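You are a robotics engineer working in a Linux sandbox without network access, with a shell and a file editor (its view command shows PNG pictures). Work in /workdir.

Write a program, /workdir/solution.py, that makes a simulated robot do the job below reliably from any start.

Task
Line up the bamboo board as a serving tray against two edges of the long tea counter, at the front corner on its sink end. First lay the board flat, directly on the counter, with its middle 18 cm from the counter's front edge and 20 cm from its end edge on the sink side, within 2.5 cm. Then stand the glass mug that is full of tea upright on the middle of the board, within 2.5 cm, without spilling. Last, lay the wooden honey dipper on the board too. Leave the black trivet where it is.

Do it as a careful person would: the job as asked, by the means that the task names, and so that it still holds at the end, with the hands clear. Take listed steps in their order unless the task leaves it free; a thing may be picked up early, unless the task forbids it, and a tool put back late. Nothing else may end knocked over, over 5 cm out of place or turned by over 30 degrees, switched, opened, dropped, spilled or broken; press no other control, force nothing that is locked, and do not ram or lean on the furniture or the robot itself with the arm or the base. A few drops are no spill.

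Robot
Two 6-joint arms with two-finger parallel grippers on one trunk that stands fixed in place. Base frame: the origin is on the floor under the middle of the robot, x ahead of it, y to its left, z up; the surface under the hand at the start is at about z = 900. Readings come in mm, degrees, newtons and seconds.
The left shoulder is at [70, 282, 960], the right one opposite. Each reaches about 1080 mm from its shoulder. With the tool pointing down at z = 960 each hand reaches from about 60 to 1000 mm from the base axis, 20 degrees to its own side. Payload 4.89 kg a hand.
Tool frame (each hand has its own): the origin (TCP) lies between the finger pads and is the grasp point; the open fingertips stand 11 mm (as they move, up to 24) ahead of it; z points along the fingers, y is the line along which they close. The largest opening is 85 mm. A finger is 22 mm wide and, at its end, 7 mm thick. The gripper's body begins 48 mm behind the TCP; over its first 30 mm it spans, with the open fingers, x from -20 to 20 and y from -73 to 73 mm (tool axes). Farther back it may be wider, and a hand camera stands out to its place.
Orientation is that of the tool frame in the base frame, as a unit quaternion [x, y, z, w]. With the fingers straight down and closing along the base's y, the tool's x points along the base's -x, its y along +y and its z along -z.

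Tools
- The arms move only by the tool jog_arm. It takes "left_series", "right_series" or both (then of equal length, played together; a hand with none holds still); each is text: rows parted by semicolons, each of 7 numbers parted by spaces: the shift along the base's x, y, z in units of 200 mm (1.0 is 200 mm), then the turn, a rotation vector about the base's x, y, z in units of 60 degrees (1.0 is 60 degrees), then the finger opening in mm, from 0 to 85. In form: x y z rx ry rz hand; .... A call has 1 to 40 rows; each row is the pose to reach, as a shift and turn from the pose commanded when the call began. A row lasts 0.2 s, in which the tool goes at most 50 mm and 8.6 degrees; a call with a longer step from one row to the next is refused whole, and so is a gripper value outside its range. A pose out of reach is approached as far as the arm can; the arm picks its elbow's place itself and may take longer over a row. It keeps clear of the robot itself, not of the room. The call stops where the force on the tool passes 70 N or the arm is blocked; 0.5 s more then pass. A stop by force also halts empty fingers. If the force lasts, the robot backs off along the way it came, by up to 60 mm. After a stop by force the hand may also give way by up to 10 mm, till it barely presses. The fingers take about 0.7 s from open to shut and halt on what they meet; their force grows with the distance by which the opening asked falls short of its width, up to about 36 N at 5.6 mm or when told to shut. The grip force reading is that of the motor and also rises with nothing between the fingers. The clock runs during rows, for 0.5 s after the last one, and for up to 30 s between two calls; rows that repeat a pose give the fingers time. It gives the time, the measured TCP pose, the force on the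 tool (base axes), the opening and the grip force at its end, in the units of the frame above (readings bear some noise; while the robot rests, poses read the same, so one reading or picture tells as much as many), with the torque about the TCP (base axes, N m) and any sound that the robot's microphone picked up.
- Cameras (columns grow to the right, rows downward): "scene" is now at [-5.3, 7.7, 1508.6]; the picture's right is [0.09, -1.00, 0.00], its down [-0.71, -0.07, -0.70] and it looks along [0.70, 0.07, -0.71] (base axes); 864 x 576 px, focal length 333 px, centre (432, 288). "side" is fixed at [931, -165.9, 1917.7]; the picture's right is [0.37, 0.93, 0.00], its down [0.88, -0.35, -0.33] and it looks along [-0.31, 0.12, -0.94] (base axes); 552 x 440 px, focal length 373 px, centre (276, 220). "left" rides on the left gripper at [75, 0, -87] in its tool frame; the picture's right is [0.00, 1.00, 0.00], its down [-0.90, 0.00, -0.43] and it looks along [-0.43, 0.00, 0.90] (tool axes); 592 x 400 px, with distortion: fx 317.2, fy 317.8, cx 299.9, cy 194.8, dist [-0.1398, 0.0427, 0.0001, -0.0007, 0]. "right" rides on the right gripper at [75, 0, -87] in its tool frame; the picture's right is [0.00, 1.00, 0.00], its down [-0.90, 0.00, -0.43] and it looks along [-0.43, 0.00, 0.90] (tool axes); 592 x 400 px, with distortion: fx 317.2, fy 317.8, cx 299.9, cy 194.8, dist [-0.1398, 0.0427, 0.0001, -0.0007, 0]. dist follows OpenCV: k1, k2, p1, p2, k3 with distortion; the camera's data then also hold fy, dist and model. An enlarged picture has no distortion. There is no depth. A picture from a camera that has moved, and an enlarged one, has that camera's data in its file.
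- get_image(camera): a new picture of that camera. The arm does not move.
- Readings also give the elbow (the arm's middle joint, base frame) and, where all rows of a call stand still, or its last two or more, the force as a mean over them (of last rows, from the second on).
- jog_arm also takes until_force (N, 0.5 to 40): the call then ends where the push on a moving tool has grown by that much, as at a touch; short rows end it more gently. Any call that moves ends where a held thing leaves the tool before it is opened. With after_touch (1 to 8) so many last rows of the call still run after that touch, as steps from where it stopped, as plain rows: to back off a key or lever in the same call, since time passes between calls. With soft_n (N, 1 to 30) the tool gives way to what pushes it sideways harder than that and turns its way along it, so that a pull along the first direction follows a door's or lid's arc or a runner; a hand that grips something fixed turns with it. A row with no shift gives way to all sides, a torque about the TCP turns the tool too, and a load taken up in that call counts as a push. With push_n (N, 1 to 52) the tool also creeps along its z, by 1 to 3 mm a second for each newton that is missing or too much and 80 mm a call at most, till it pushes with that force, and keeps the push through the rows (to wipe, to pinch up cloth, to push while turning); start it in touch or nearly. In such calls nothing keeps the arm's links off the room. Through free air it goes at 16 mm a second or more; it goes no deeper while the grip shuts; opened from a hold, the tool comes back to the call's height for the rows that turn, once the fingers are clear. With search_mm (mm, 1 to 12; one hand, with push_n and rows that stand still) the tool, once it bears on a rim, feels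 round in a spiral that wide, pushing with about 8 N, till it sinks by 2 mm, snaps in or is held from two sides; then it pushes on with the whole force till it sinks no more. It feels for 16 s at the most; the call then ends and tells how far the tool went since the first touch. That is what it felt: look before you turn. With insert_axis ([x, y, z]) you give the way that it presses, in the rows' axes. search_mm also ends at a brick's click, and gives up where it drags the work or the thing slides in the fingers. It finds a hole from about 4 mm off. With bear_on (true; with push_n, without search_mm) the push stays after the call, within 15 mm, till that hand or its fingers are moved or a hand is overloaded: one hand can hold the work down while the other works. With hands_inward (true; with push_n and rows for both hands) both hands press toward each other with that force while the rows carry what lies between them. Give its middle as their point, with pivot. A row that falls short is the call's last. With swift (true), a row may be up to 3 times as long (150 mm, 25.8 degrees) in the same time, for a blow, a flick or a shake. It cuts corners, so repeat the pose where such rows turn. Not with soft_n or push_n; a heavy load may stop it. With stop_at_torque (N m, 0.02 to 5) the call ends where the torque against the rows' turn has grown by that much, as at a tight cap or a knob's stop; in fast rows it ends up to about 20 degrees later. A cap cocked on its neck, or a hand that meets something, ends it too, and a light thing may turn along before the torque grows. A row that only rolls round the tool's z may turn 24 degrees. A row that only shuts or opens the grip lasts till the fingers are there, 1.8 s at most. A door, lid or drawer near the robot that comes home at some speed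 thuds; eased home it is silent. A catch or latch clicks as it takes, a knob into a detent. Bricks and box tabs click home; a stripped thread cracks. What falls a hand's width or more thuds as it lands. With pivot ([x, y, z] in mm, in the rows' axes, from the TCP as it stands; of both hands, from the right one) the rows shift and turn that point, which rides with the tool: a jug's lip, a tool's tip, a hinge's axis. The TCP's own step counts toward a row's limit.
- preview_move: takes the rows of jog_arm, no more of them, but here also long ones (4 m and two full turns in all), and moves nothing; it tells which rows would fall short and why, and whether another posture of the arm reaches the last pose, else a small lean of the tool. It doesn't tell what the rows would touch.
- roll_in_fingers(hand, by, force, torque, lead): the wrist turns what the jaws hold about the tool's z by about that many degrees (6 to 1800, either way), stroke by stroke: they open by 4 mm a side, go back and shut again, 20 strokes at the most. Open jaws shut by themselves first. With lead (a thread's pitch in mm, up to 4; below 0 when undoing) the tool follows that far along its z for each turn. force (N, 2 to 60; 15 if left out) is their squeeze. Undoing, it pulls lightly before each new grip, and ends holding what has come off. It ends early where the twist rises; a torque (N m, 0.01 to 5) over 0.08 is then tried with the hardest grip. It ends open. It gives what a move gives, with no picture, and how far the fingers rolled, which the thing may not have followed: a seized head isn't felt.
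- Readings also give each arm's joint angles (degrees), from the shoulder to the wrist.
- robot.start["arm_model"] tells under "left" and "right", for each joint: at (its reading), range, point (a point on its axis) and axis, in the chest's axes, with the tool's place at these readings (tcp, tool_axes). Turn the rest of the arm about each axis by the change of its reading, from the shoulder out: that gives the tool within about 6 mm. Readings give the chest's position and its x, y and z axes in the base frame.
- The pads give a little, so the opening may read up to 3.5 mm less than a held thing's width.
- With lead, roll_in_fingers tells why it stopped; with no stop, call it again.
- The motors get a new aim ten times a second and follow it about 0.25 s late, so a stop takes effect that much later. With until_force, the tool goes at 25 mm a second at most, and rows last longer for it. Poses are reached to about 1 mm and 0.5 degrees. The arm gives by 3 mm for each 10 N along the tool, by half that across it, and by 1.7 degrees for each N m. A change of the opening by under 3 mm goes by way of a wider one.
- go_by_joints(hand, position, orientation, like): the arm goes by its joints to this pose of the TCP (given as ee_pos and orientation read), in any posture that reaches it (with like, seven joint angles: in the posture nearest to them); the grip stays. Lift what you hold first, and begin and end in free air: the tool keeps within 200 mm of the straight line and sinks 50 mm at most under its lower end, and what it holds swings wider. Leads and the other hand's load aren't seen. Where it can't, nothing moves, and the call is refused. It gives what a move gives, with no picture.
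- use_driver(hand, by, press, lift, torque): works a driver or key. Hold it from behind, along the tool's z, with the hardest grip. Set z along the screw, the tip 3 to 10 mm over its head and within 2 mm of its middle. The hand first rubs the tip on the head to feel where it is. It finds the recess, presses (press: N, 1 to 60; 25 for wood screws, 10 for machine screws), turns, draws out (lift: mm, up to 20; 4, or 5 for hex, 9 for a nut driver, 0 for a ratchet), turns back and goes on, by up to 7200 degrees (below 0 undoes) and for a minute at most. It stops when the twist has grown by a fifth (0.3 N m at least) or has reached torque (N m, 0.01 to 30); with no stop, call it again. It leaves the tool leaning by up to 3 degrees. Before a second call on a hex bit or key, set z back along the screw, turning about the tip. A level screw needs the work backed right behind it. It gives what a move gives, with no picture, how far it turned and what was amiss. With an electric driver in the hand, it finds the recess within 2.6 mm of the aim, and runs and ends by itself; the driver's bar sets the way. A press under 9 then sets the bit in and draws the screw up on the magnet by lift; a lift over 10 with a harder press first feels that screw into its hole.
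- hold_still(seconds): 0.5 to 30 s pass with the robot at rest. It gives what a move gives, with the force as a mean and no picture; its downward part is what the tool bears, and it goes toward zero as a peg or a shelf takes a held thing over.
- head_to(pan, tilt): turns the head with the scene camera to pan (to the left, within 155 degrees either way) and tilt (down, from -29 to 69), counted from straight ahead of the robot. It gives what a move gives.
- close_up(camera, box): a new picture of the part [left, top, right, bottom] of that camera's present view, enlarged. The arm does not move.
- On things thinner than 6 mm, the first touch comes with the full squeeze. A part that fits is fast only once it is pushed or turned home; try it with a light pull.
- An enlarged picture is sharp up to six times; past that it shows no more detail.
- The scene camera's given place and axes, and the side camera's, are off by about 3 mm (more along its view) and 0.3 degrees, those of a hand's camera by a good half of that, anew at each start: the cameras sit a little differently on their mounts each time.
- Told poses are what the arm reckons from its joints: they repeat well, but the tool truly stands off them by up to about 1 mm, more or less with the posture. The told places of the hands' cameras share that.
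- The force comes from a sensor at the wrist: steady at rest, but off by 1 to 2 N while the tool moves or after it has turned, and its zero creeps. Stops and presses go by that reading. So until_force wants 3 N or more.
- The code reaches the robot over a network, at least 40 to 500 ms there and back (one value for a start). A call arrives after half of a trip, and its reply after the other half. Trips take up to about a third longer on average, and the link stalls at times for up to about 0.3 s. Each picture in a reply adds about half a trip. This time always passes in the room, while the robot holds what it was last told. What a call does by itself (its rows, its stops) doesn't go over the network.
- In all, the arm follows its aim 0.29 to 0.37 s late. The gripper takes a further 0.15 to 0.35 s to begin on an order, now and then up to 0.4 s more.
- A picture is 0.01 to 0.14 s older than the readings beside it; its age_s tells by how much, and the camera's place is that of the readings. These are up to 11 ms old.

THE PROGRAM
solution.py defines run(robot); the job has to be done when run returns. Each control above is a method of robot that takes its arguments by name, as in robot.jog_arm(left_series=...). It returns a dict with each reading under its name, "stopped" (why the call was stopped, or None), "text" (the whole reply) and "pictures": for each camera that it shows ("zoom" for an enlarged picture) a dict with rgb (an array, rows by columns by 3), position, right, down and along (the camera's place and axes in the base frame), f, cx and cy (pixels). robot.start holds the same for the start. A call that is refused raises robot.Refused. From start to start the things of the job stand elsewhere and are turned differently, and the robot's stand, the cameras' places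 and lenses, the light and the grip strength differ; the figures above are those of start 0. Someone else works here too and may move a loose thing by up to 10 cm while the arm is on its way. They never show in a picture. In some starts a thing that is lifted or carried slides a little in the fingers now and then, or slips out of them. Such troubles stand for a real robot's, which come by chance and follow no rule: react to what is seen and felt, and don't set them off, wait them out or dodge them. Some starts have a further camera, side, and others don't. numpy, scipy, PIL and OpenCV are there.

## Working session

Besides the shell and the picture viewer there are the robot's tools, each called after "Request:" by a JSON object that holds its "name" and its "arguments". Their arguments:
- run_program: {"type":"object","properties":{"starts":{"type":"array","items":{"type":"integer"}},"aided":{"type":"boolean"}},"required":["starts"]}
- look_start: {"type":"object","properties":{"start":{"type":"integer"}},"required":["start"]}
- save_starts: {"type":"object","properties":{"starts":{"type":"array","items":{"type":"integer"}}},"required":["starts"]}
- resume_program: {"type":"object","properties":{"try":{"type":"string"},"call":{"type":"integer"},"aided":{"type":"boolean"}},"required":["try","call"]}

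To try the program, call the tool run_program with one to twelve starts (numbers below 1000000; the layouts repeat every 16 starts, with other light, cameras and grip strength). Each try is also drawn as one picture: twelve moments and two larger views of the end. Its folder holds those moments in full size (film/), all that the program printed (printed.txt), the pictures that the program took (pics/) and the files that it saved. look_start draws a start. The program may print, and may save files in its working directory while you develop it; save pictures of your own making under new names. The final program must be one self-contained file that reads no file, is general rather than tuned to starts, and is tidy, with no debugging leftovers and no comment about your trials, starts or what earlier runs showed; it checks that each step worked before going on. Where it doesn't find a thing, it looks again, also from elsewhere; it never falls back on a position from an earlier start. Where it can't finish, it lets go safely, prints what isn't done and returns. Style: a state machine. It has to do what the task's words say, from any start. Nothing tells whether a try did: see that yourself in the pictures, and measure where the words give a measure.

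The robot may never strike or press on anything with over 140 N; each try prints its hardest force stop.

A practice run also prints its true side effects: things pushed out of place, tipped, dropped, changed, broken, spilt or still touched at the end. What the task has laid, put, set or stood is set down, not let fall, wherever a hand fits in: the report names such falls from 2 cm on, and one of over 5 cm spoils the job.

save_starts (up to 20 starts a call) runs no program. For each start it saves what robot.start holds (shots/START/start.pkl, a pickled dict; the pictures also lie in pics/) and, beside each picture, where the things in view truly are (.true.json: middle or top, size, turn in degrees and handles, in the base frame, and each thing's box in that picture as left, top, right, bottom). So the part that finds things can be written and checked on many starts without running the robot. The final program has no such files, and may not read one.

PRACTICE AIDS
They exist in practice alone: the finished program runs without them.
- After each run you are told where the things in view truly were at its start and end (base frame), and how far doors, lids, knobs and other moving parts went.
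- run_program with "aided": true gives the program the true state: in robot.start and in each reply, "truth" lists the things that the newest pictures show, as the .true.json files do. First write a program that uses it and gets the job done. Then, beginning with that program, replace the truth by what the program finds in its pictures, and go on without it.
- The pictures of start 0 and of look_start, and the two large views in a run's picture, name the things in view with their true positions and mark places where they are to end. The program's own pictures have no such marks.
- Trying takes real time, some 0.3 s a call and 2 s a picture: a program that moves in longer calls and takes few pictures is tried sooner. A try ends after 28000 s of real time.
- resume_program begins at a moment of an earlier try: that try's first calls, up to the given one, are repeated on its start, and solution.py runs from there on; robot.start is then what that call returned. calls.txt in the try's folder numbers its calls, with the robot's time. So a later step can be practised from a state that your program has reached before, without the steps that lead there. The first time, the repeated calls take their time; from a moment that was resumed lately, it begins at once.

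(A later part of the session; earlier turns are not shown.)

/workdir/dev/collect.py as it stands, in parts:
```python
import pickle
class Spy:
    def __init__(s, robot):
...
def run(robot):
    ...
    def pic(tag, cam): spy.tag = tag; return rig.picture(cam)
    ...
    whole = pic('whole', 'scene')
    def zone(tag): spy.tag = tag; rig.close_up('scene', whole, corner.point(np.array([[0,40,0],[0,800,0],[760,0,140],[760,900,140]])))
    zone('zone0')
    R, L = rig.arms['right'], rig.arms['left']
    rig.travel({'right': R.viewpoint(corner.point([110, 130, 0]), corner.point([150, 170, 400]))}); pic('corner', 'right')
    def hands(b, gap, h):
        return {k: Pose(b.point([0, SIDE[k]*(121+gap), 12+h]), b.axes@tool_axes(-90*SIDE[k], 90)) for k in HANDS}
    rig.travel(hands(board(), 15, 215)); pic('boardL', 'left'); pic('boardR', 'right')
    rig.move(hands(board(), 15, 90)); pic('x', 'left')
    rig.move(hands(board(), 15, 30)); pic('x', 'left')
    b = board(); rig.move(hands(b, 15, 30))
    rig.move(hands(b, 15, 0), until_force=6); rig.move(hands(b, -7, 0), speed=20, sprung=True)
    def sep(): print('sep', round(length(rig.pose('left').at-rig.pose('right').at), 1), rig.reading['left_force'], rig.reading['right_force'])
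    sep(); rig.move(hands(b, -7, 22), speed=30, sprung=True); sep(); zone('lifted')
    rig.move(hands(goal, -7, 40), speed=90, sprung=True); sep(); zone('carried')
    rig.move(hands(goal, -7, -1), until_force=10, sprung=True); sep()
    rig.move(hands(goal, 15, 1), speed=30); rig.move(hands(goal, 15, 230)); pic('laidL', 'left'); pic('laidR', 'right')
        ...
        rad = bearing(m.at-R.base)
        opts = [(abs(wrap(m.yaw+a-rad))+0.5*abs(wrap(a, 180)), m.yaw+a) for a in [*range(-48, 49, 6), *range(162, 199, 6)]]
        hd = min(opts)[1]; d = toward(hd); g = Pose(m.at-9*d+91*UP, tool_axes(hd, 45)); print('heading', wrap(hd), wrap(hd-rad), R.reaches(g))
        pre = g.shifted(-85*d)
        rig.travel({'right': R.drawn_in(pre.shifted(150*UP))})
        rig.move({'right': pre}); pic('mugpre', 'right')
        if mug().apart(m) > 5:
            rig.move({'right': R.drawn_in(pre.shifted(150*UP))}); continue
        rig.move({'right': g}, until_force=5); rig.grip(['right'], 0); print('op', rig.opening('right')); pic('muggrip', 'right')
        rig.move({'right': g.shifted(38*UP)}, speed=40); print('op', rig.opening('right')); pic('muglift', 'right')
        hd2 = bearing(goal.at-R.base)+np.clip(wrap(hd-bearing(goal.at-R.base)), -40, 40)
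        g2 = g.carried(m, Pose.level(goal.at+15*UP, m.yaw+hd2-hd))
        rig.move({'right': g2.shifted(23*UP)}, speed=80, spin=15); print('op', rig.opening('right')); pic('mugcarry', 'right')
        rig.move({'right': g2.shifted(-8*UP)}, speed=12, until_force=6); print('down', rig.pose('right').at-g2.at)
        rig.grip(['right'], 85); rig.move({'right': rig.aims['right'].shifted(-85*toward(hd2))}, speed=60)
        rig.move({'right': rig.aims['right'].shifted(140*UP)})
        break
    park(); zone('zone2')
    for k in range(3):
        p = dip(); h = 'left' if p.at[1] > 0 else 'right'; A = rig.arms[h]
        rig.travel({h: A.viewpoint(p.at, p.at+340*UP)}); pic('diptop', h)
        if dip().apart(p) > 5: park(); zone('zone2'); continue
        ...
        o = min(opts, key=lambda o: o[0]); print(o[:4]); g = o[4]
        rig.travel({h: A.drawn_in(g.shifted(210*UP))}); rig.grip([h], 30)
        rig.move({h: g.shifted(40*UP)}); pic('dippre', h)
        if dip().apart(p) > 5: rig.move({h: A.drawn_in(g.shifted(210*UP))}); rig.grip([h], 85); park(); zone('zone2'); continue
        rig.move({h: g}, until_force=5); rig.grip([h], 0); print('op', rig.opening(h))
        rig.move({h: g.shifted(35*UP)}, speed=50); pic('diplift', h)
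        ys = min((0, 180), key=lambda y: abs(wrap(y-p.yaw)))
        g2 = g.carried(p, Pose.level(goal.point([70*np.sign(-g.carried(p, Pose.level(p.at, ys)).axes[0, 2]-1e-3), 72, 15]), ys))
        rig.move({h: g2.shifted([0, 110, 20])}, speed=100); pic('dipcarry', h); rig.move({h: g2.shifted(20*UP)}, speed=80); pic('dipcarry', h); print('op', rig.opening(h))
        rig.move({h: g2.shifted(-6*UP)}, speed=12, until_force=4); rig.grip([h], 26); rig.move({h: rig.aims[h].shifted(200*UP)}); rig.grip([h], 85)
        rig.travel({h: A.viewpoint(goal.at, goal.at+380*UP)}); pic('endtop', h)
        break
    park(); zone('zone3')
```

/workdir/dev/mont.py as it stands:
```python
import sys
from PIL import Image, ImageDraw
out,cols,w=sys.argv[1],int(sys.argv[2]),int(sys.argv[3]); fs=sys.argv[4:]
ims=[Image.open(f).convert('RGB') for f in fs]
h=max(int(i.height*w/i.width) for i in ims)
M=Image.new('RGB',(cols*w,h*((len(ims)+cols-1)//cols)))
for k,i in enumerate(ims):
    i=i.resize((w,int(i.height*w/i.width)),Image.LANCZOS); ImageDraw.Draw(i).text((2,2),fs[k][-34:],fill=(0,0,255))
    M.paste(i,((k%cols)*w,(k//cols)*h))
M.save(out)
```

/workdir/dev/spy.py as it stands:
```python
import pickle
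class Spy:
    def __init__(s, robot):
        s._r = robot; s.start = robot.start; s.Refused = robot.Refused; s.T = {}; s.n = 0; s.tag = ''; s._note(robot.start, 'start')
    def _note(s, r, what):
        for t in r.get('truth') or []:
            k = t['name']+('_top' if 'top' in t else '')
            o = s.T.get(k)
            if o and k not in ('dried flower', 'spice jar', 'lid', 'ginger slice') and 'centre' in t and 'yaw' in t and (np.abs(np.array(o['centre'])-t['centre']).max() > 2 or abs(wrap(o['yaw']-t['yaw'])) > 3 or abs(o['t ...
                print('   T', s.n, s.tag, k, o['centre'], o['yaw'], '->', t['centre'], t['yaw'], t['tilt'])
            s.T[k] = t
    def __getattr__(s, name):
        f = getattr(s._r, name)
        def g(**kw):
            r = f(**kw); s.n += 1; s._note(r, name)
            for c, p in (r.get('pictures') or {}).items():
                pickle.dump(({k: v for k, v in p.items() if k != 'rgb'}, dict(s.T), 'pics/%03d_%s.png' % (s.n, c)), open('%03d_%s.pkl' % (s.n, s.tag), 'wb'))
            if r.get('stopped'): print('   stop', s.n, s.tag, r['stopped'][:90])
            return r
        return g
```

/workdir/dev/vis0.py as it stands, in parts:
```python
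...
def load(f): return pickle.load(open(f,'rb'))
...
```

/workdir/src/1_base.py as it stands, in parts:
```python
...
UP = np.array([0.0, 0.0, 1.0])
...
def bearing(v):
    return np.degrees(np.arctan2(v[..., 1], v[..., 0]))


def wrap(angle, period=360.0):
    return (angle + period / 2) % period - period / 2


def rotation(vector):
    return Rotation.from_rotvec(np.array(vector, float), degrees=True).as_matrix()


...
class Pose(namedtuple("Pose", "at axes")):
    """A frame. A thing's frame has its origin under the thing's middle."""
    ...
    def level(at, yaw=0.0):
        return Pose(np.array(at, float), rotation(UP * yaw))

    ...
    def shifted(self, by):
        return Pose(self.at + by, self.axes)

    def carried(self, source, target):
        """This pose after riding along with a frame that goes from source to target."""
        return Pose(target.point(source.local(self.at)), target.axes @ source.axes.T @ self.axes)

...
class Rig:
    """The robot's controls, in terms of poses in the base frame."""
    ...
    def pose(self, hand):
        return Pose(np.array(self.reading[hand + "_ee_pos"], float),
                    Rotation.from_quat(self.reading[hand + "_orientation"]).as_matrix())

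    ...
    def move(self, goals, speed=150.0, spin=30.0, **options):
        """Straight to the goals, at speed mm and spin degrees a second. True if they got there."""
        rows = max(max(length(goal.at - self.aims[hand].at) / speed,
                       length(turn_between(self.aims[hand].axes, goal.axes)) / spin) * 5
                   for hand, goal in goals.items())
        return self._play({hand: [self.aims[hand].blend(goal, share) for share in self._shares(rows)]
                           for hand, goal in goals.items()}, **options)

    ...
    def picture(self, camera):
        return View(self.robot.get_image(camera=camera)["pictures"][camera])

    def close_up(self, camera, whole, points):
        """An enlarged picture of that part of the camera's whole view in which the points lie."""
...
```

```bash
cd /workdir; cat src/1_base.py src/2_vision.py dev/spy.py > solution.py; cat >> solution.py <<'E'
def run(robot):
    if 'arm_model' not in robot.start: print('no model'); robot.start['arm_model'] = pickle.load(open('/workdir/shots/1/start.pkl','rb'))['arm_model']
    rig = Rig(robot)
    def log():
        r = rig.reading; t = [t for t in r['truth'] if t['name'] == 'glass mug']
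        print(r['time'], r['right_ee_pos'], r['right_opening'], r['right_gripper_force'], r['right_force'], (np.array(t[0]['centre'])-r['right_ee_pos']).round() if t else None, t and t[0]['tilt'], r['stopped'], [l for l in r['text'].split('\n') if 'sound' in l or 'thud' in l])
    if robot.start['time'] > 66: return
    rig.grips['right'] = 0
    g = rig.pose('right'); rig.picture('right')
    rig.move({'right': g.shifted(38*UP)}, speed=40); log()
    a = rig.aims['right']; b = Pose(np.array([573, -206, a.at[2]]), rotation(UP*25)@a.axes)
    rig.move({'right': b}, speed=80, until_force=3.5); log()
    rig.move({'right': rig.aims['right'].shifted(12*UP)}, speed=30); log()
    rig.move({'right': b.shifted(12*UP)}, speed=80, until_force=3.5); log()
    w = rig.picture('scene'); rig.close_up('scene', w, b.at+np.array(list(product((-80, 80), (-80, 80), (-130, 40)))))
    rig.picture('right')
E
```

```text
(no output)
```

Request:
{"name": "resume_program", "arguments": {"try": "005_start17", "call": 41, "aided": true}}

```text
start 17: the program ran to its end; ended at 72 s after 0 calls; force stops 0; side effects: tea glass is still touched; picture: runs/007_start17/film.png
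truly, at the start (base frame, mm): bamboo board middle [560.0, 250.0, 925.0], turned -90.0 degrees; tea counter top [780.0, 550.0, 900.0], turned -90.0 degrees; glass mug middle [847.0, -268.0, 961.0], turned 87.0 degrees; bamboo board top [560.0, 250.0, 933.0], turned -93.0 degrees; honey dipper middle [801.0, 117.0, 908.0], turned 3.0 degrees; gold jar lid middle [835.0, 205.0, 992.0], turned -102.0 degrees; honey jar middle [835.0, 205.0, 948.0], turned -102.0 degrees; top drawer unit drawer middle [641.0, 550.0, 779.0], slid to 0.0 (shut 0.0, open 475.0); tea strainer middle [500.0, 750.0, 924.0], turned -90.0 degrees; dried flower middle [894.0, 654.0, 921.0], turned -90.0 degrees
truly, at the end (base frame, mm): bamboo board middle [580.0, -200.0, 907.0], turned -90.0 degrees; tea counter top [780.0, 550.0, 900.0], turned -90.0 degrees; glass mug middle [577.0, -188.0, 977.0], turned 90.0 degrees; bamboo board top [580.0, -200.0, 915.0], turned -93.0 degrees; honey dipper middle [801.0, 117.0, 908.0], turned 3.0 degrees; tea cupboard drawer middle [642.0, -75.0, 779.0], slid to 0.0 (shut 0.0, open 475.0); tea strainer middle [500.0, 750.0, 924.0], turned -90.0 degrees; sponge middle [800.0, -490.0, 916.0]
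truly, parts that move: top drawer unit drawer slides from 0 (shut) to 475 (open) mm: 0 at the start, 0 to 0 on the way, 0 at the end; dial turns from 0 (shut) to 355 (open) degrees: 0 at the start, 0 to 0 on the way, 0 at the end; tea cupboard drawer slides from 0 (shut) to 475 (open) mm: 0 at the start, 0 to 0 on the way, 0 at the end
```

Request:
{"name": "resume_program", "arguments": {"try": "005_start17", "call": 36, "aided": true}}

```text
start 17: the program ran to its end; ended at 80 s after 8 calls; force stops 0; side effects: tea glass is still touched; picture: runs/008_start17/film.png
truly, at the start (base frame, mm): bamboo board middle [560.0, 250.0, 925.0], turned -90.0 degrees; tea counter top [780.0, 550.0, 900.0], turned -90.0 degrees; glass mug middle [847.0, -268.0, 961.0], turned 87.0 degrees; bamboo board top [560.0, 250.0, 933.0], turned -93.0 degrees; honey dipper middle [801.0, 117.0, 908.0], turned 3.0 degrees; gold jar lid middle [835.0, 205.0, 992.0], turned -102.0 degrees; honey jar middle [835.0, 205.0, 948.0], turned -102.0 degrees; top drawer unit drawer middle [641.0, 550.0, 779.0], slid to 0.0 (shut 0.0, open 475.0); tea strainer middle [500.0, 750.0, 924.0], turned -90.0 degrees; dried flower middle [894.0, 654.0, 921.0], turned -90.0 degrees
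truly, at the end (base frame, mm): bamboo board middle [580.0, -200.0, 907.0], turned -90.0 degrees; tea counter top [780.0, 550.0, 900.0], turned -90.0 degrees; glass mug middle [573.0, -186.0, 993.0], turned 116.0 degrees; bamboo board top [580.0, -200.0, 915.0], turned -93.0 degrees; honey dipper middle [801.0, 117.0, 908.0], turned 3.0 degrees; tea cupboard drawer middle [642.0, -75.0, 779.0], slid to 0.0 (shut 0.0, open 475.0); tea strainer middle [500.0, 750.0, 924.0], turned -90.0 degrees; sponge middle [800.0, -490.0, 916.0]
truly, parts that move: top drawer unit drawer slides from 0 (shut) to 475 (open) mm: 0 at the start, 0 to 0 on the way, 0 at the end; dial turns from 0 (shut) to 355 (open) degrees: 0 at the start, 0 to 0 on the way, 0 at the end; tea cupboard drawer slides from 0 (shut) to 475 (open) mm: 0 at the start, 0 to 0 on the way, 0 at the end
64.8 [839.6, -285.5, 1028.6] 74.5 32.4 [0.1, -0.6, -5.3] [  7.  18. -31.] 0 None []
72.2 [687.4, -240.2, 1028.5] 76.8 32.3 [-0.7, 0.2, -5.6] [  3.  19. -48.] 6 stopped in row 12 (right hand): the force on the tool changed by as much as was asked; the commanded pose now lies on the row's line, as far along as the tool got []
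73.8 [687.6, -239.6, 1040.6] 76.8 32.3 [-0.2, 0.6, -6.0] [  2.  20. -49.] 6 None []
79.4 [573.1, -205.9, 1041.3] 76.8 32.2 [-0.1, -0.4, -5.3] [ -0.  20. -49.] 6 None []
```

```bash
cd /workdir; ls runs/008_start17/pics | tail -6 | tr '\n' ' '; ls runs/005_start17/*.pkl | xargs -n1 basename | tr '\n' ' '; P=runs/005_start17/pics; python3 dev/mont.py pics/a.png 4 430 $(ls runs/008_start17/pics/*zoom.png | tail -1) $(ls runs/008_start17/pics/*right.png | tail -1) $P/004*png $P/006*png $P/008*png $P/020*png $P/028*png $P/030*png $P/031*png $P/033*png $P/049*png $P/070*png
```

```text
054_scene.json 054_scene.png 055_zoom.json 055_zoom.png 056_right.json 056_right.png 003_whole.pkl 004_zone0.pkl 006_corner.pkl 008_boardL.pkl 009_boardR.pkl 011_x.pkl 013_x.pkl 018_lifted.pkl 020_carried.pkl 024_laidL.pkl 025_laidR.pkl 027_zone1.pkl 029_mugtop.pkl 030_mugzoom.pkl 033_mugpre.pkl 036_muggrip.pkl 038_muglift.pkl 040_mugcarry.pkl 046_zone2.pkl 048_diptop.pkl 050_dipside.pkl 054_dippre.pkl 058_diplift.pkl 060_dipcarry.pkl 062_dipcarry.pkl 068_endtop.pkl 070_zone3.pkl Traceback (most recent call last):
  File "/workdir/dev/mont.py", line 4, in <module>
    ims=[Image.open(f).convert('RGB') for f in fs]
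         ~~~~~~~~~~^^^
    fp = builtins.open(filename, "rb")
FileNotFoundError: [Errno 2] No such file or directory: 'runs/005_start17/pics/008*png'
```

```bash
cd /workdir; ls runs/005_start17/pics/*.png | xargs -n1 basename | tr '\n' ' '; cat > dev/data.py <<'E'
import glob, pickle, os, cv2, numpy as np
def items(run, tags=None):
    """yield (tag, picture, truth, path)"""
    pk=sorted(glob.glob(run+'/[0-9]*.pkl'))
    pn=[p for p in sorted(glob.glob(run+'/pics/*.png')) if not os.path.basename(p).startswith('000')]
    pn=pn[len(pn)-len(pk):]
    for f,png in zip(pk,pn):
        tag=os.path.basename(f)[4:-4]
        if tags and tag not in tags: continue
        p,T,_=pickle.load(open(f,'rb')); p['rgb']=cv2.imread(png)[...,::-1].copy()
        yield tag,p,T,png
def montage(ims,out,cols,w,labels=None):
    h=max(int(i.shape[0]*w/i.shape[1]) for i in ims)
    M=np.zeros((h*((len(ims)+cols-1)//cols),w*cols,3),np.uint8)
    for k,i in enumerate(ims):
        if i.ndim==2: i=np.dstack([i]*3)
        i=cv2.resize(np.ascontiguousarray(np.nan_to_num(i).clip(0,255).astype(np.uint8)),(w,int(i.shape[0]*w/i.shape[1])),interpolation=cv2.INTER_AREA)
        if labels: cv2.putText(i,str(labels[k]),(2,12),0,.42,(0,0,255),1,cv2.LINE_AA)
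        M[(k//cols)*h:(k//cols)*h+i.shape[0],(k%cols)*w:(k%cols+1)*w]=i
    cv2.imwrite(out,M[...,::-1])
if __name__=='__main__':
    import sys
    L=[(r[-3:]+' '+t,p['rgb']) for r in sys.argv[4:] for t,p,_,_ in items(r,sys.argv[3].split(',') if sys.argv[3]!='all' else None)]
    montage([l[1] for l in L],'pics/a.png',int(sys.argv[1]),int(sys.argv[2]),[l[0] for l in L])
E
python3 dev/data.py 4 400 zone0,corner,boardL,carried,laidR,mugtop,mugzoom,mugpre,mugcarry,diptop,dipside,zone3 runs/005_start17;  python3 dev/mont.py pics/b.png 1 600 runs/008_start17/pics/055_zoom.png
```

```text
000_left.png 000_right.png 000_scene.png 000_side.png 003_scene.png 004_zoom.png 006_right.png 009_left.png 010_right.png 012_left.png 014_left.png 021_zoom.png 024_zoom.png 029_left.png 030_right.png 032_zoom.png 035_right.png 036_zoom.png 040_right.png 044_right.png 046_right.png 049_right.png 057_zoom.png 059_left.png 062_left.png 067_left.png 072_left.png 075_left.png 077_left.png 085_left.png 088_zoom.png 
```

View /workdir/pics/a.png

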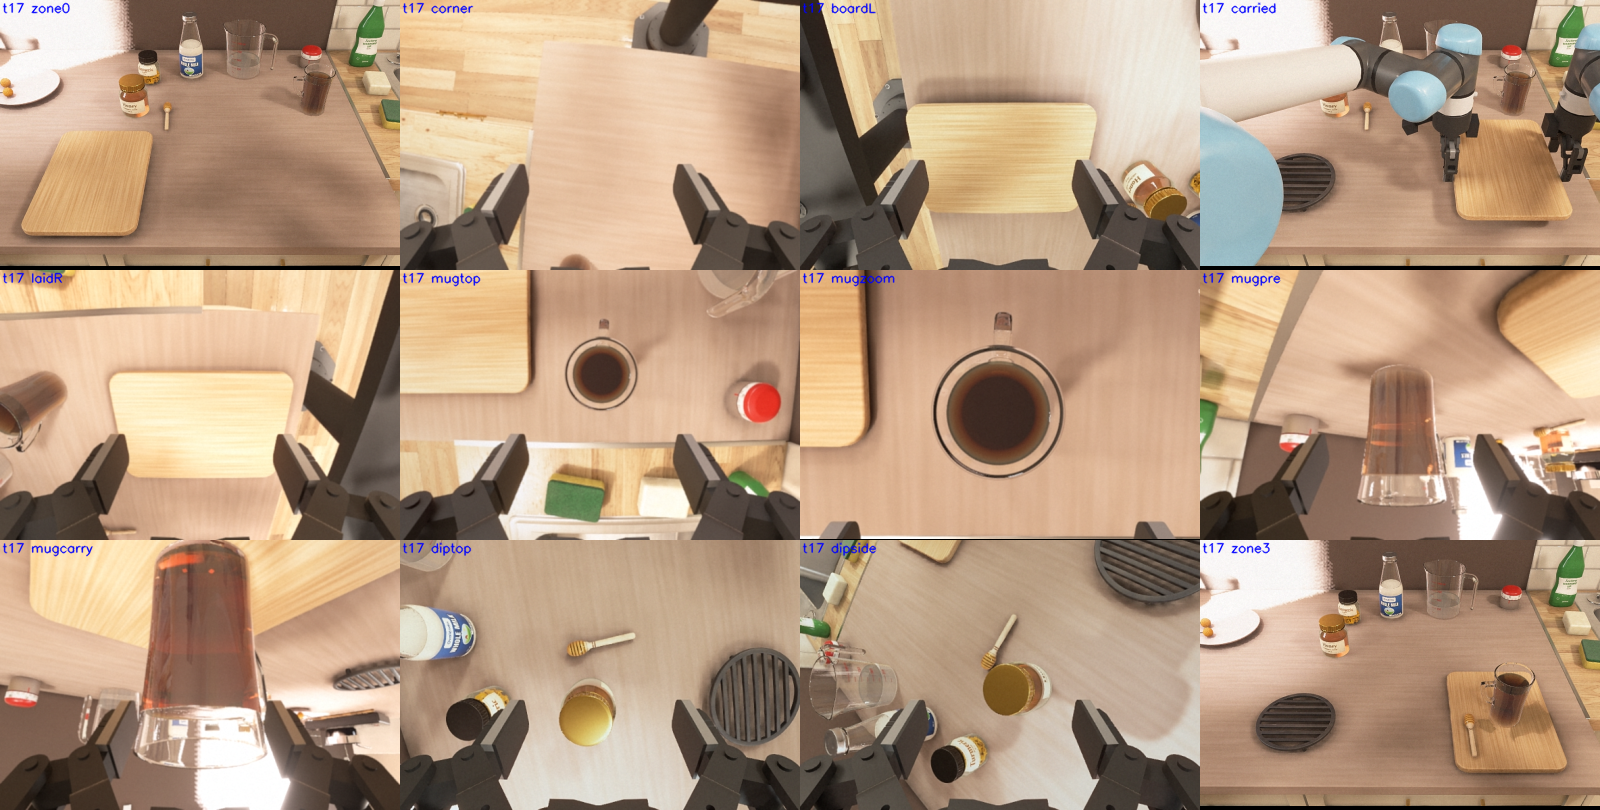

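View /workdir/pics/b.png

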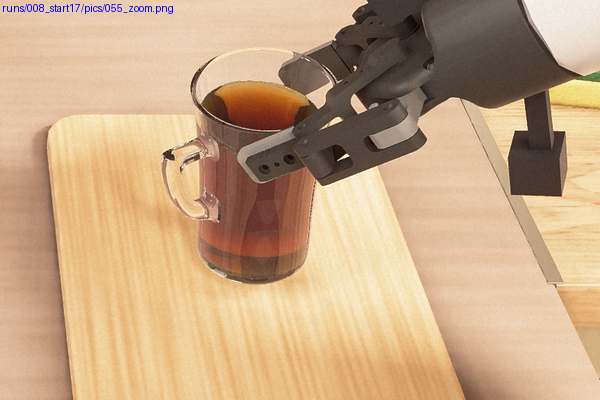

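```bash
cd /workdir; python3 - <<'E'
s=open('dev/collect.py').read()
s=s.replace("import pickle\n","import pickle, builtins\ndef print(*a):\n    with open('log.txt', 'a') as f: builtins.print(*a, file=f)\n",1)
s=s.replace("hd2 = bearing(goal.at-R.base)+np.clip(wrap(hd-bearing(goal.at-R.base)), -40, 40)","hd2 = 60")
s=s.replace("        rig.move({'right': g2.shifted(-8*UP)}, speed=12, until_force=6)","""        for tl in (np.random.default_rng(int(m.at[0])).uniform(-9, 9), 0):
            f0 = Pose.level(goal.at+38*UP); rig.move({'right': g2.shifted(23*UP).carried(f0, Pose(f0.at, rotation(g2.axes[:, 1]*tl)))})
            T['tool'] = dict(at=rig.pose('right').at, axes=rig.pose('right').axes, tl=tl)
            spy.tag = 'held'; rig.close_up('scene', whole, goal.at+np.array(list(product((-80, 80), (-80, 80), (10, 170)))))
        rig.move({'right': g2.shifted(-8*UP)}, speed=12, until_force=6)""")
s=s.replace("pic('muggrip', 'right')","").replace("pic('muglift', 'right')","").replace("; pic('dipcarry', h); rig","; rig").replace("pic('x', 'left')","spy.tag='low'")
open('dev/collect.py','w').write(s)
E
sed '/^def run/,$d' dev/collect.py > dev/spy.py; cat src/1_base.py src/2_vision.py dev/collect.py > solution.py; python3 -c "import solution"
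```

```text
(no output)
```

Request:
{"name": "run_program", "arguments": {"starts": [20,21,22,23,24,25,26,27,28,29,30,31], "aided": true}}

```text
start 20: the program ran to its end; ended at 133 s after 69 calls; force stops 0; side effects: none; picture: runs/009_start20/film.png
truly, at the start (base frame, mm): bamboo board middle [560.0, 200.0, 925.0], turned -90.0 degrees; tea counter top [780.0, 500.0, 900.0], turned -90.0 degrees; glass mug middle [848.0, -288.0, 961.0], turned 172.0 degrees; bamboo board top [560.0, 200.0, 933.0], turned -93.0 degrees; honey dipper middle [816.0, -125.0, 908.0], turned -31.0 degrees
truly, at the end (base frame, mm): bamboo board middle [581.0, -250.0, 907.0], turned -90.0 degrees; tea counter top [780.0, 500.0, 900.0], turned -90.0 degrees; glass mug middle [571.0, -258.0, 976.0], turned -138.0 degrees; bamboo board top [581.0, -250.0, 915.0], turned -93.0 degrees; honey dipper middle [509.0, -176.0, 923.0], turned 1.0 degrees; tea strainer middle [500.0, 700.0, 924.0], turned -90.0 degrees
truly, parts that move: tea cupboard drawer slides from 0 (shut) to 475 (open) mm: 0 at the start, 0 to 0 on the way, 0 at the end; top drawer unit drawer slides from 0 (shut) to 475 (open) mm: 0 at the start, 0 to 0 on the way, 0 at the end; second drawer unit drawer slides from 0 (shut) to 475 (open) mm: 0 at the start, 0 to 0 on the way, 0 at the end; dial turns from 0 (shut) to 355 (open) degrees: 0 at the start, 0 to 0 on the way, 0 at the end

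start 21: the program ran to its end; ended at 132 s after 69 calls; force stops 0; side effects: none; picture: runs/009_start21/film.png
truly, at the start (base frame, mm): bamboo board middle [610.0, 300.0, 925.0], turned -90.0 degrees; tea counter top [830.0, 600.0, 900.0], turned -90.0 degrees; glass mug middle [926.0, -181.0, 961.0], turned 46.0 degrees; bamboo board top [610.0, 300.0, 933.0], turned -93.0 degrees; honey dipper middle [875.0, 99.0, 908.0], turned -154.0 degrees
truly, at the end (base frame, mm): bamboo board middle [630.0, -151.0, 907.0], turned -90.0 degrees; tea counter top [830.0, 600.0, 900.0], turned -90.0 degrees; glass mug middle [626.0, -139.0, 976.0], turned 91.0 degrees; bamboo board top [630.0, -151.0, 915.0], turned -93.0 degrees; honey dipper middle [560.0, -80.0, 923.0], turned -179.0 degrees; tea strainer middle [550.0, 800.0, 924.0], turned -90.0 degrees; trivet middle [610.0, 300.0, 909.0], turned -90.0 degrees
truly, parts that move: tea cupboard drawer slides from 0 (shut) to 475 (open) mm: 0 at the start, 0 to 0 on the way, 0 at the end; top drawer unit drawer slides from 0 (shut) to 475 (open) mm: 0 at the start, 0 to 0 on the way, 0 at the end; second drawer unit drawer slides from 0 (shut) to 475 (open) mm: 0 at the start, 0 to 0 on the way, 0 at the end; dial turns from 0 (shut) to 355 (open) degrees: 0 at the start, 0 to 0 on the way, 0 at the end

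start 22: the program ran to its end; ended at 142 s after 69 calls; force stops 0; side effects: none; picture: runs/009_start22/film.png
truly, at the start (base frame, mm): bamboo board middle [560.0, 250.0, 925.0], turned -90.0 degrees; tea counter top [780.0, 550.0, 900.0], turned -90.0 degrees; glass mug middle [854.0, -104.0, 961.0], turned -94.0 degrees; bamboo board top [560.0, 250.0, 933.0], turned -93.0 degrees; honey dipper middle [769.0, 95.0, 908.0], turned 81.0 degrees; gold jar lid middle [870.0, 250.0, 992.0], turned -102.0 degrees
truly, at the end (base frame, mm): bamboo board middle [580.0, -200.0, 907.0], turned -90.0 degrees; tea counter top [780.0, 550.0, 900.0], turned -90.0 degrees; glass mug middle [577.0, -211.0, 976.0], turned -101.0 degrees; bamboo board top [580.0, -200.0, 915.0], turned -93.0 degrees; honey dipper middle [509.0, -127.0, 923.0], turned 1.0 degrees; tea strainer middle [500.0, 750.0, 924.0], turned -90.0 degrees
truly, parts that move: tea cupboard drawer slides from 0 (shut) to 475 (open) mm: 0 at the start, 0 to 0 on the way, 0 at the end; top drawer unit drawer slides from 0 (shut) to 475 (open) mm: 0 at the start, 0 to 0 on the way, 0 at the end; second drawer unit drawer slides from 0 (shut) to 475 (open) mm: 0 at the start, 0 to 0 on the way, 0 at the end; dial turns from 0 (shut) to 355 (open) degrees: 0 at the start, 0 to 0 on the way, 0 at the end

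start 23: the program ran to its end; ended at 169 s after 69 calls; force stops 0; side effects: none; picture: runs/009_start23/film.png
truly, at the start (base frame, mm): bamboo board middle [610.0, 300.0, 925.0], turned -90.0 degrees; tea counter top [830.0, 600.0, 900.0], turned -90.0 degrees; glass mug middle [993.0, -257.0, 961.0], turned -84.0 degrees; bamboo board top [610.0, 300.0, 933.0], turned -93.0 degrees; honey dipper middle [890.0, 186.0, 908.0], turned -83.0 degrees
truly, at the end (base frame, mm): bamboo board middle [631.0, -150.0, 907.0], turned -90.0 degrees; tea counter top [830.0, 600.0, 900.0], turned -90.0 degrees; glass mug middle [642.0, -148.0, 976.0], turned 12.0 degrees; bamboo board top [631.0, -150.0, 915.0], turned -93.0 degrees; honey dipper middle [560.0, -77.0, 923.0], turned 0.0 degrees; tea strainer middle [550.0, 800.0, 924.0], turned -90.0 degrees; trivet middle [610.0, 300.0, 909.0], turned -90.0 degrees
truly, parts that move: tea cupboard drawer slides from 0 (shut) to 475 (open) mm: 0 at the start, 0 to 0 on the way, 0 at the end; top drawer unit drawer slides from 0 (shut) to 475 (open) mm: 0 at the start, 0 to 0 on the way, 0 at the end; second drawer unit drawer slides from 0 (shut) to 475 (open) mm: 0 at the start, 0 to 0 on the way, 0 at the end; dial turns from 0 (shut) to 355 (open) degrees: 0 at the start, 0 to 0 on the way, 0 at the end

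start 24: the program ran to its end; ended at 144 s after 69 calls; force stops 0; side effects: none; picture: runs/009_start24/film.png
truly, at the start (base frame, mm): bamboo board middle [610.0, 250.0, 925.0], turned -90.0 degrees; tea counter top [830.0, 550.0, 900.0], turned -90.0 degrees; glass mug middle [897.0, -42.0, 961.0], turned -126.0 degrees; bamboo board top [610.0, 250.0, 933.0], turned -93.0 degrees; honey dipper middle [755.0, 24.0, 908.0], turned -178.0 degrees
truly, at the end (base frame, mm): bamboo board middle [630.0, -200.0, 907.0], turned -90.0 degrees; tea counter top [830.0, 550.0, 900.0], turned -90.0 degrees; glass mug middle [628.0, -211.0, 976.0], turned -102.0 degrees; bamboo board top [630.0, -200.0, 915.0], turned -93.0 degrees; honey dipper middle [560.0, -128.0, 923.0], turned 180.0 degrees; tea strainer middle [550.0, 750.0, 924.0], turned -90.0 degrees
truly, parts that move: tea cupboard drawer slides from 0 (shut) to 475 (open) mm: 0 at the start, 0 to 0 on the way, 0 at the end; top drawer unit drawer slides from 0 (shut) to 475 (open) mm: 0 at the start, 0 to 0 on the way, 0 at the end; second drawer unit drawer slides from 0 (shut) to 475 (open) mm: 0 at the start, 0 to 0 on the way, 0 at the end; dial turns from 0 (shut) to 355 (open) degrees: 0 at the start, 0 to 0 on the way, 0 at the end

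start 25: the program ran to its end; ended at 132 s after 69 calls; force stops 0; side effects: none; picture: runs/009_start25/film.png
truly, at the start (base frame, mm): bamboo board middle [610.0, 250.0, 925.0], turned -90.0 degrees; tea counter top [830.0, 550.0, 900.0], turned -90.0 degrees; glass mug middle [891.0, -320.0, 961.0], turned 56.0 degrees; bamboo board top [610.0, 250.0, 933.0], turned -93.0 degrees; honey dipper middle [913.0, 5.0, 908.0], turned 130.0 degrees
truly, at the end (base frame, mm): bamboo board middle [630.0, -201.0, 907.0], turned -90.0 degrees; tea counter top [830.0, 550.0, 900.0], turned -90.0 degrees; glass mug middle [626.0, -189.0, 976.0], turned 108.0 degrees; bamboo board top [630.0, -201.0, 915.0], turned -93.0 degrees; honey dipper middle [559.0, -131.0, 923.0], turned -180.0 degrees; tea strainer middle [550.0, 750.0, 924.0], turned -90.0 degrees
truly, parts that move: tea cupboard drawer slides from 0 (shut) to 475 (open) mm: 0 at the start, 0 to 0 on the way, 0 at the end; top drawer unit drawer slides from 0 (shut) to 475 (open) mm: 0 at the start, 0 to 0 on the way, 0 at the end; second drawer unit drawer slides from 0 (shut) to 475 (open) mm: 0 at the start, 0 to 0 on the way, 0 at the end; dial turns from 0 (shut) to 355 (open) degrees: 0 at the start, 0 to 0 on the way, 0 at the end

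start 26: the program ran to its end; ended at 156 s after 69 calls; force stops 0; side effects: none; picture: runs/009_start26/film.png
truly, at the start (base frame, mm): bamboo board middle [660.0, 250.0, 925.0], turned -90.0 degrees; tea counter top [880.0, 550.0, 900.0], turned -90.0 degrees; glass mug middle [1063.0, -349.0, 961.0], turned -73.0 degrees; bamboo board top [660.0, 250.0, 933.0], turned -93.0 degrees; honey dipper middle [894.0, 6.0, 908.0], turned 161.0 degrees
truly, at the end (base frame, mm): bamboo board middle [681.0, -200.0, 907.0], turned -90.0 degrees; tea counter top [880.0, 550.0, 900.0], turned -90.0 degrees; glass mug middle [692.0, -196.0, 976.0], turned 11.0 degrees; bamboo board top [681.0, -200.0, 915.0], turned -93.0 degrees; honey dipper middle [610.0, -128.0, 923.0], turned -180.0 degrees; tea strainer middle [600.0, 750.0, 924.0], turned -90.0 degrees
truly, parts that move: top drawer unit drawer slides from 0 (shut) to 475 (open) mm: 0 at the start, 0 to 0 on the way, 0 at the end; tea cupboard drawer slides from 0 (shut) to 475 (open) mm: 0 at the start, 0 to 0 on the way, 0 at the end; second drawer unit drawer slides from 0 (shut) to 475 (open) mm: 0 at the start, 0 to 0 on the way, 0 at the end; dial turns from 0 (shut) to 355 (open) degrees: 0 at the start, 0 to 0 on the way, 0 at the end

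start 27: the program ran to its end; ended at 128 s after 69 calls; force stops 0; side effects: none; picture: runs/009_start27/film.png
truly, at the start (base frame, mm): bamboo board middle [610.0, 250.0, 925.0], turned -90.0 degrees; tea counter top [830.0, 550.0, 900.0], turned -90.0 degrees; glass mug middle [852.0, -154.0, 961.0], turned 0.0 degrees; bamboo board top [610.0, 250.0, 933.0], turned -93.0 degrees; honey dipper middle [875.0, 87.0, 908.0], turned 108.0 degrees; gold jar lid middle [920.0, 312.0, 992.0], turned -102.0 degrees; honey jar middle [920.0, 312.0, 948.0], turned -102.0 degrees; tea cupboard drawer middle [692.0, -75.0, 779.0], slid to 0.0 (shut 0.0, open 475.0)
truly, at the end (base frame, mm): bamboo board middle [631.0, -200.0, 907.0], turned -90.0 degrees; tea counter top [830.0, 550.0, 900.0], turned -90.0 degrees; glass mug middle [639.0, -192.0, 976.0], turned 42.0 degrees; bamboo board top [631.0, -200.0, 915.0], turned -93.0 degrees; honey dipper middle [560.0, -129.0, 923.0], turned -180.0 degrees; tea strainer middle [550.0, 750.0, 924.0], turned -90.0 degrees
truly, parts that move: tea cupboard drawer slides from 0 (shut) to 475 (open) mm: 0 at the start, 0 to 0 on the way, 0 at the end; top drawer unit drawer slides from 0 (shut) to 475 (open) mm: 0 at the start, 0 to 0 on the way, 0 at the end; second drawer unit drawer slides from 0 (shut) to 475 (open) mm: 0 at the start, 0 to 0 on the way, 0 at the end; dial turns from 0 (shut) to 355 (open) degrees: 0 at the start, 0 to 0 on the way, 0 at the end

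start 28: the program ran to its end; ended at 159 s after 69 calls; force stops 0; side effects: none; picture: runs/009_start28/film.png
truly, at the start (base frame, mm): bamboo board middle [610.0, 250.0, 925.0], turned -90.0 degrees; tea counter top [830.0, 550.0, 900.0], turned -90.0 degrees; glass mug middle [866.0, -137.0, 961.0], turned 84.0 degrees; bamboo board top [610.0, 250.0, 933.0], turned -93.0 degrees; honey dipper middle [974.0, 227.0, 908.0], turned 40.0 degrees; tea cupboard drawer middle [692.0, -75.0, 779.0], slid to 0.0 (shut 0.0, open 475.0)
truly, at the end (base frame, mm): bamboo board middle [630.0, -200.0, 907.0], turned -90.0 degrees; tea counter top [830.0, 550.0, 900.0], turned -90.0 degrees; glass mug middle [626.0, -188.0, 976.0], turned 109.0 degrees; bamboo board top [630.0, -200.0, 915.0], turned -93.0 degrees; honey dipper middle [560.0, -127.0, 923.0], turned 0.0 degrees; tea strainer middle [550.0, 750.0, 924.0], turned -90.0 degrees
truly, parts that move: tea cupboard drawer slides from 0 (shut) to 475 (open) mm: 0 at the start, 0 to 0 on the way, 0 at the end; top drawer unit drawer slides from 0 (shut) to 475 (open) mm: 0 at the start, 0 to 0 on the way, 0 at the end; second drawer unit drawer slides from 0 (shut) to 475 (open) mm: 0 at the start, 0 to 0 on the way, 0 at the end; dial turns from 0 (shut) to 355 (open) degrees: 0 at the start, 0 to 0 on the way, 0 at the end

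start 29: the program ran to its end; ended at 141 s after 69 calls; force stops 0; side effects: none; picture: runs/009_start29/film.png
truly, at the start (base frame, mm): bamboo board middle [610.0, 250.0, 925.0], turned -90.0 degrees; tea counter top [830.0, 550.0, 900.0], turned -90.0 degrees; glass mug middle [885.0, -316.0, 961.0], turned 170.0 degrees; bamboo board top [610.0, 250.0, 933.0], turned -93.0 degrees; honey dipper middle [921.0, -216.0, 908.0], turned 28.0 degrees; tea cupboard drawer middle [692.0, -75.0, 779.0], slid to 0.0 (shut 0.0, open 475.0)
truly, at the end (base frame, mm): bamboo board middle [631.0, -200.0, 907.0], turned -90.0 degrees; tea counter top [830.0, 550.0, 900.0], turned -90.0 degrees; glass mug middle [621.0, -208.0, 976.0], turned -138.0 degrees; bamboo board top [631.0, -200.0, 915.0], turned -93.0 degrees; honey dipper middle [560.0, -128.0, 923.0], turned 0.0 degrees; tea strainer middle [550.0, 750.0, 924.0], turned -90.0 degrees
truly, parts that move: tea cupboard drawer slides from 0 (shut) to 475 (open) mm: 0 at the start, 0 to 0 on the way, 0 at the end; top drawer unit drawer slides from 0 (shut) to 475 (open) mm: 0 at the start, 0 to 0 on the way, 0 at the end; second drawer unit drawer slides from 0 (shut) to 475 (open) mm: 0 at the start, 0 to 0 on the way, 0 at the end; dial turns from 0 (shut) to 355 (open) degrees: 0 at the start, 0 to 0 on the way, 0 at the end

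start 30: the program ran to its end; ended at 136 s after 69 calls; force stops 0; side effects: none; picture: runs/009_start30/film.png
truly, at the start (base frame, mm): bamboo board middle [610.0, 200.0, 925.0], turned -90.0 degrees; tea counter top [830.0, 500.0, 900.0], turned -90.0 degrees; glass mug middle [910.0, -273.0, 961.0], turned 154.0 degrees; bamboo board top [610.0, 200.0, 933.0], turned -93.0 degrees; honey dipper middle [813.0, -46.0, 908.0], turned -157.0 degrees
truly, at the end (base frame, mm): bamboo board middle [630.0, -250.0, 907.0], turned -90.0 degrees; tea counter top [830.0, 500.0, 900.0], turned -90.0 degrees; glass mug middle [621.0, -258.0, 976.0], turned -138.0 degrees; bamboo board top [630.0, -250.0, 915.0], turned -93.0 degrees; honey dipper middle [560.0, -179.0, 923.0], turned -179.0 degrees; tea strainer middle [550.0, 700.0, 924.0], turned -90.0 degrees
truly, parts that move: tea cupboard drawer slides from 0 (shut) to 475 (open) mm: 0 at the start, 0 to 0 on the way, 0 at the end; top drawer unit drawer slides from 0 (shut) to 475 (open) mm: 0 at the start, 0 to 0 on the way, 0 at the end; second drawer unit drawer slides from 0 (shut) to 475 (open) mm: 0 at the start, 0 to 0 on the way, 0 at the end; dial turns from 0 (shut) to 355 (open) degrees: 0 at the start, 0 to 0 on the way, 0 at the end

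start 31: the program ran to its end; ended at 147 s after 69 calls; force stops 0; side effects: none; picture: runs/009_start31/film.png
truly, at the start (base frame, mm): bamboo board middle [660.0, 250.0, 925.0], turned -90.0 degrees; tea counter top [880.0, 550.0, 900.0], turned -90.0 degrees; glass mug middle [916.0, -136.0, 961.0], turned -23.0 degrees; bamboo board top [660.0, 250.0, 933.0], turned -93.0 degrees; honey dipper middle [882.0, 161.0, 908.0], turned -51.0 degrees
truly, at the end (base frame, mm): bamboo board middle [681.0, -200.0, 907.0], turned -90.0 degrees; tea counter top [880.0, 550.0, 900.0], turned -90.0 degrees; glass mug middle [691.0, -195.0, 976.0], turned 20.0 degrees; bamboo board top [681.0, -200.0, 915.0], turned -93.0 degrees; honey dipper middle [608.0, -127.0, 923.0], turned 1.0 degrees; tea strainer middle [600.0, 750.0, 924.0], turned -90.0 degrees
truly, parts that move: top drawer unit drawer slides from 0 (shut) to 475 (open) mm: 0 at the start, 0 to 0 on the way, 0 at the end; tea cupboard drawer slides from 0 (shut) to 475 (open) mm: 0 at the start, 0 to 0 on the way, 0 at the end; second drawer unit drawer slides from 0 (shut) to 475 (open) mm: 0 at the start, 0 to 0 on the way, 0 at the end; dial turns from 0 (shut) to 355 (open) degrees: 0 at the start, 0 to 0 on the way, 0 at the end
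```

```bash
cd /workdir; for d in runs/009*; do echo ${d: -2} $(grep -E '^(op|down|sep)' $d/log.txt | sed -E 's/^sep ([0-9.]+).*/\1/; s/^down.* ([-0-9.]+) *\]/d\1/; s/op //' | tr '\n' ' ') '|' $(grep ' T ' $d/log.txt | awk '{printf "%s%s ", substr($4,1,1), $NF}'); grep stop $d/log.txt | grep -v 'changed by as' ; done
```

```text
20 240.8 240.8 240.5 240.7 74.4 74.4 74.4 d0.5 9.2 9.2 | b0 b0 b0 g0 g0 g7 g0 g0 h4 h4 h4 h4
21 241.5 241.4 241.8 241.7 74.0 74.0 78.4 d22.9 9.2 9.2 | b1 b0 b0 g0 g3 g3 g3 h4 h4 h4 h4
22 242.4 242.1 242.1 242.0 74.5 74.5 74.5 d0.6 9.3 9.3 | b0 b1 b0 g0 g0 g6 g0 g0 h4 h4 h4 h4 h10
23 242.4 242.4 242.3 242.6 74.5 74.5 74.5 d-0.2 9.2 9.2 | b1 b0 b0 g0 g0 g3 g0 g0 h4 h4 h4 h4
24 242.0 241.9 242.2 241.9 74.2 74.2 74.2 d0.2 9.4 9.4 | b0 b0 b0 g0 g0 g4 g0 g0 h4 h4 h4 h4
25 242.7 242.4 242.7 242.7 74.4 74.4 74.4 d0.2 9.2 9.2 | b0 b0 b0 g0 g0 g0 h5 h5 h5 h5
26 241.6 242.0 241.8 242.0 74.0 74.0 74.0 d-0.1 9.2 9.2 | b0 b0 b0 g0 g0 g0 h4 h4 h4 h4
27 242.2 242.1 242.2 242.3 74.2 74.2 74.2 d0.5 9.2 9.2 | b0 b0 b0 g0 g0 g8 g0 g0 h4 h4 h4 h5
28 241.4 241.3 240.9 241.3 74.5 74.5 74.5 d0.1 9.2 9.2 | b0 b1 b0 g0 g0 g4 g0 g0 h5 h4 h4 h4
29 242.0 242.2 242.1 242.1 74.5 74.5 74.5 d0.2 9.2 9.2 | b0 b0 b0 g0 g0 g7 g0 g0 h5 h4 h5 h5
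30 241.9 241.7 241.9 242.1 74.1 74.1 74.1 d-0.3 9.1 9.1 | b0 b0 b0 g0 g0 g0 h4 h4 h4 h4 h10
31 242.1 242.0 242.2 242.2 74.5 73.5 73.5 d0.3 9.1 9.1 | b0 b0 b0 g1 g1 g3 g1 g1 h4 h4 h4 h4 h7
```

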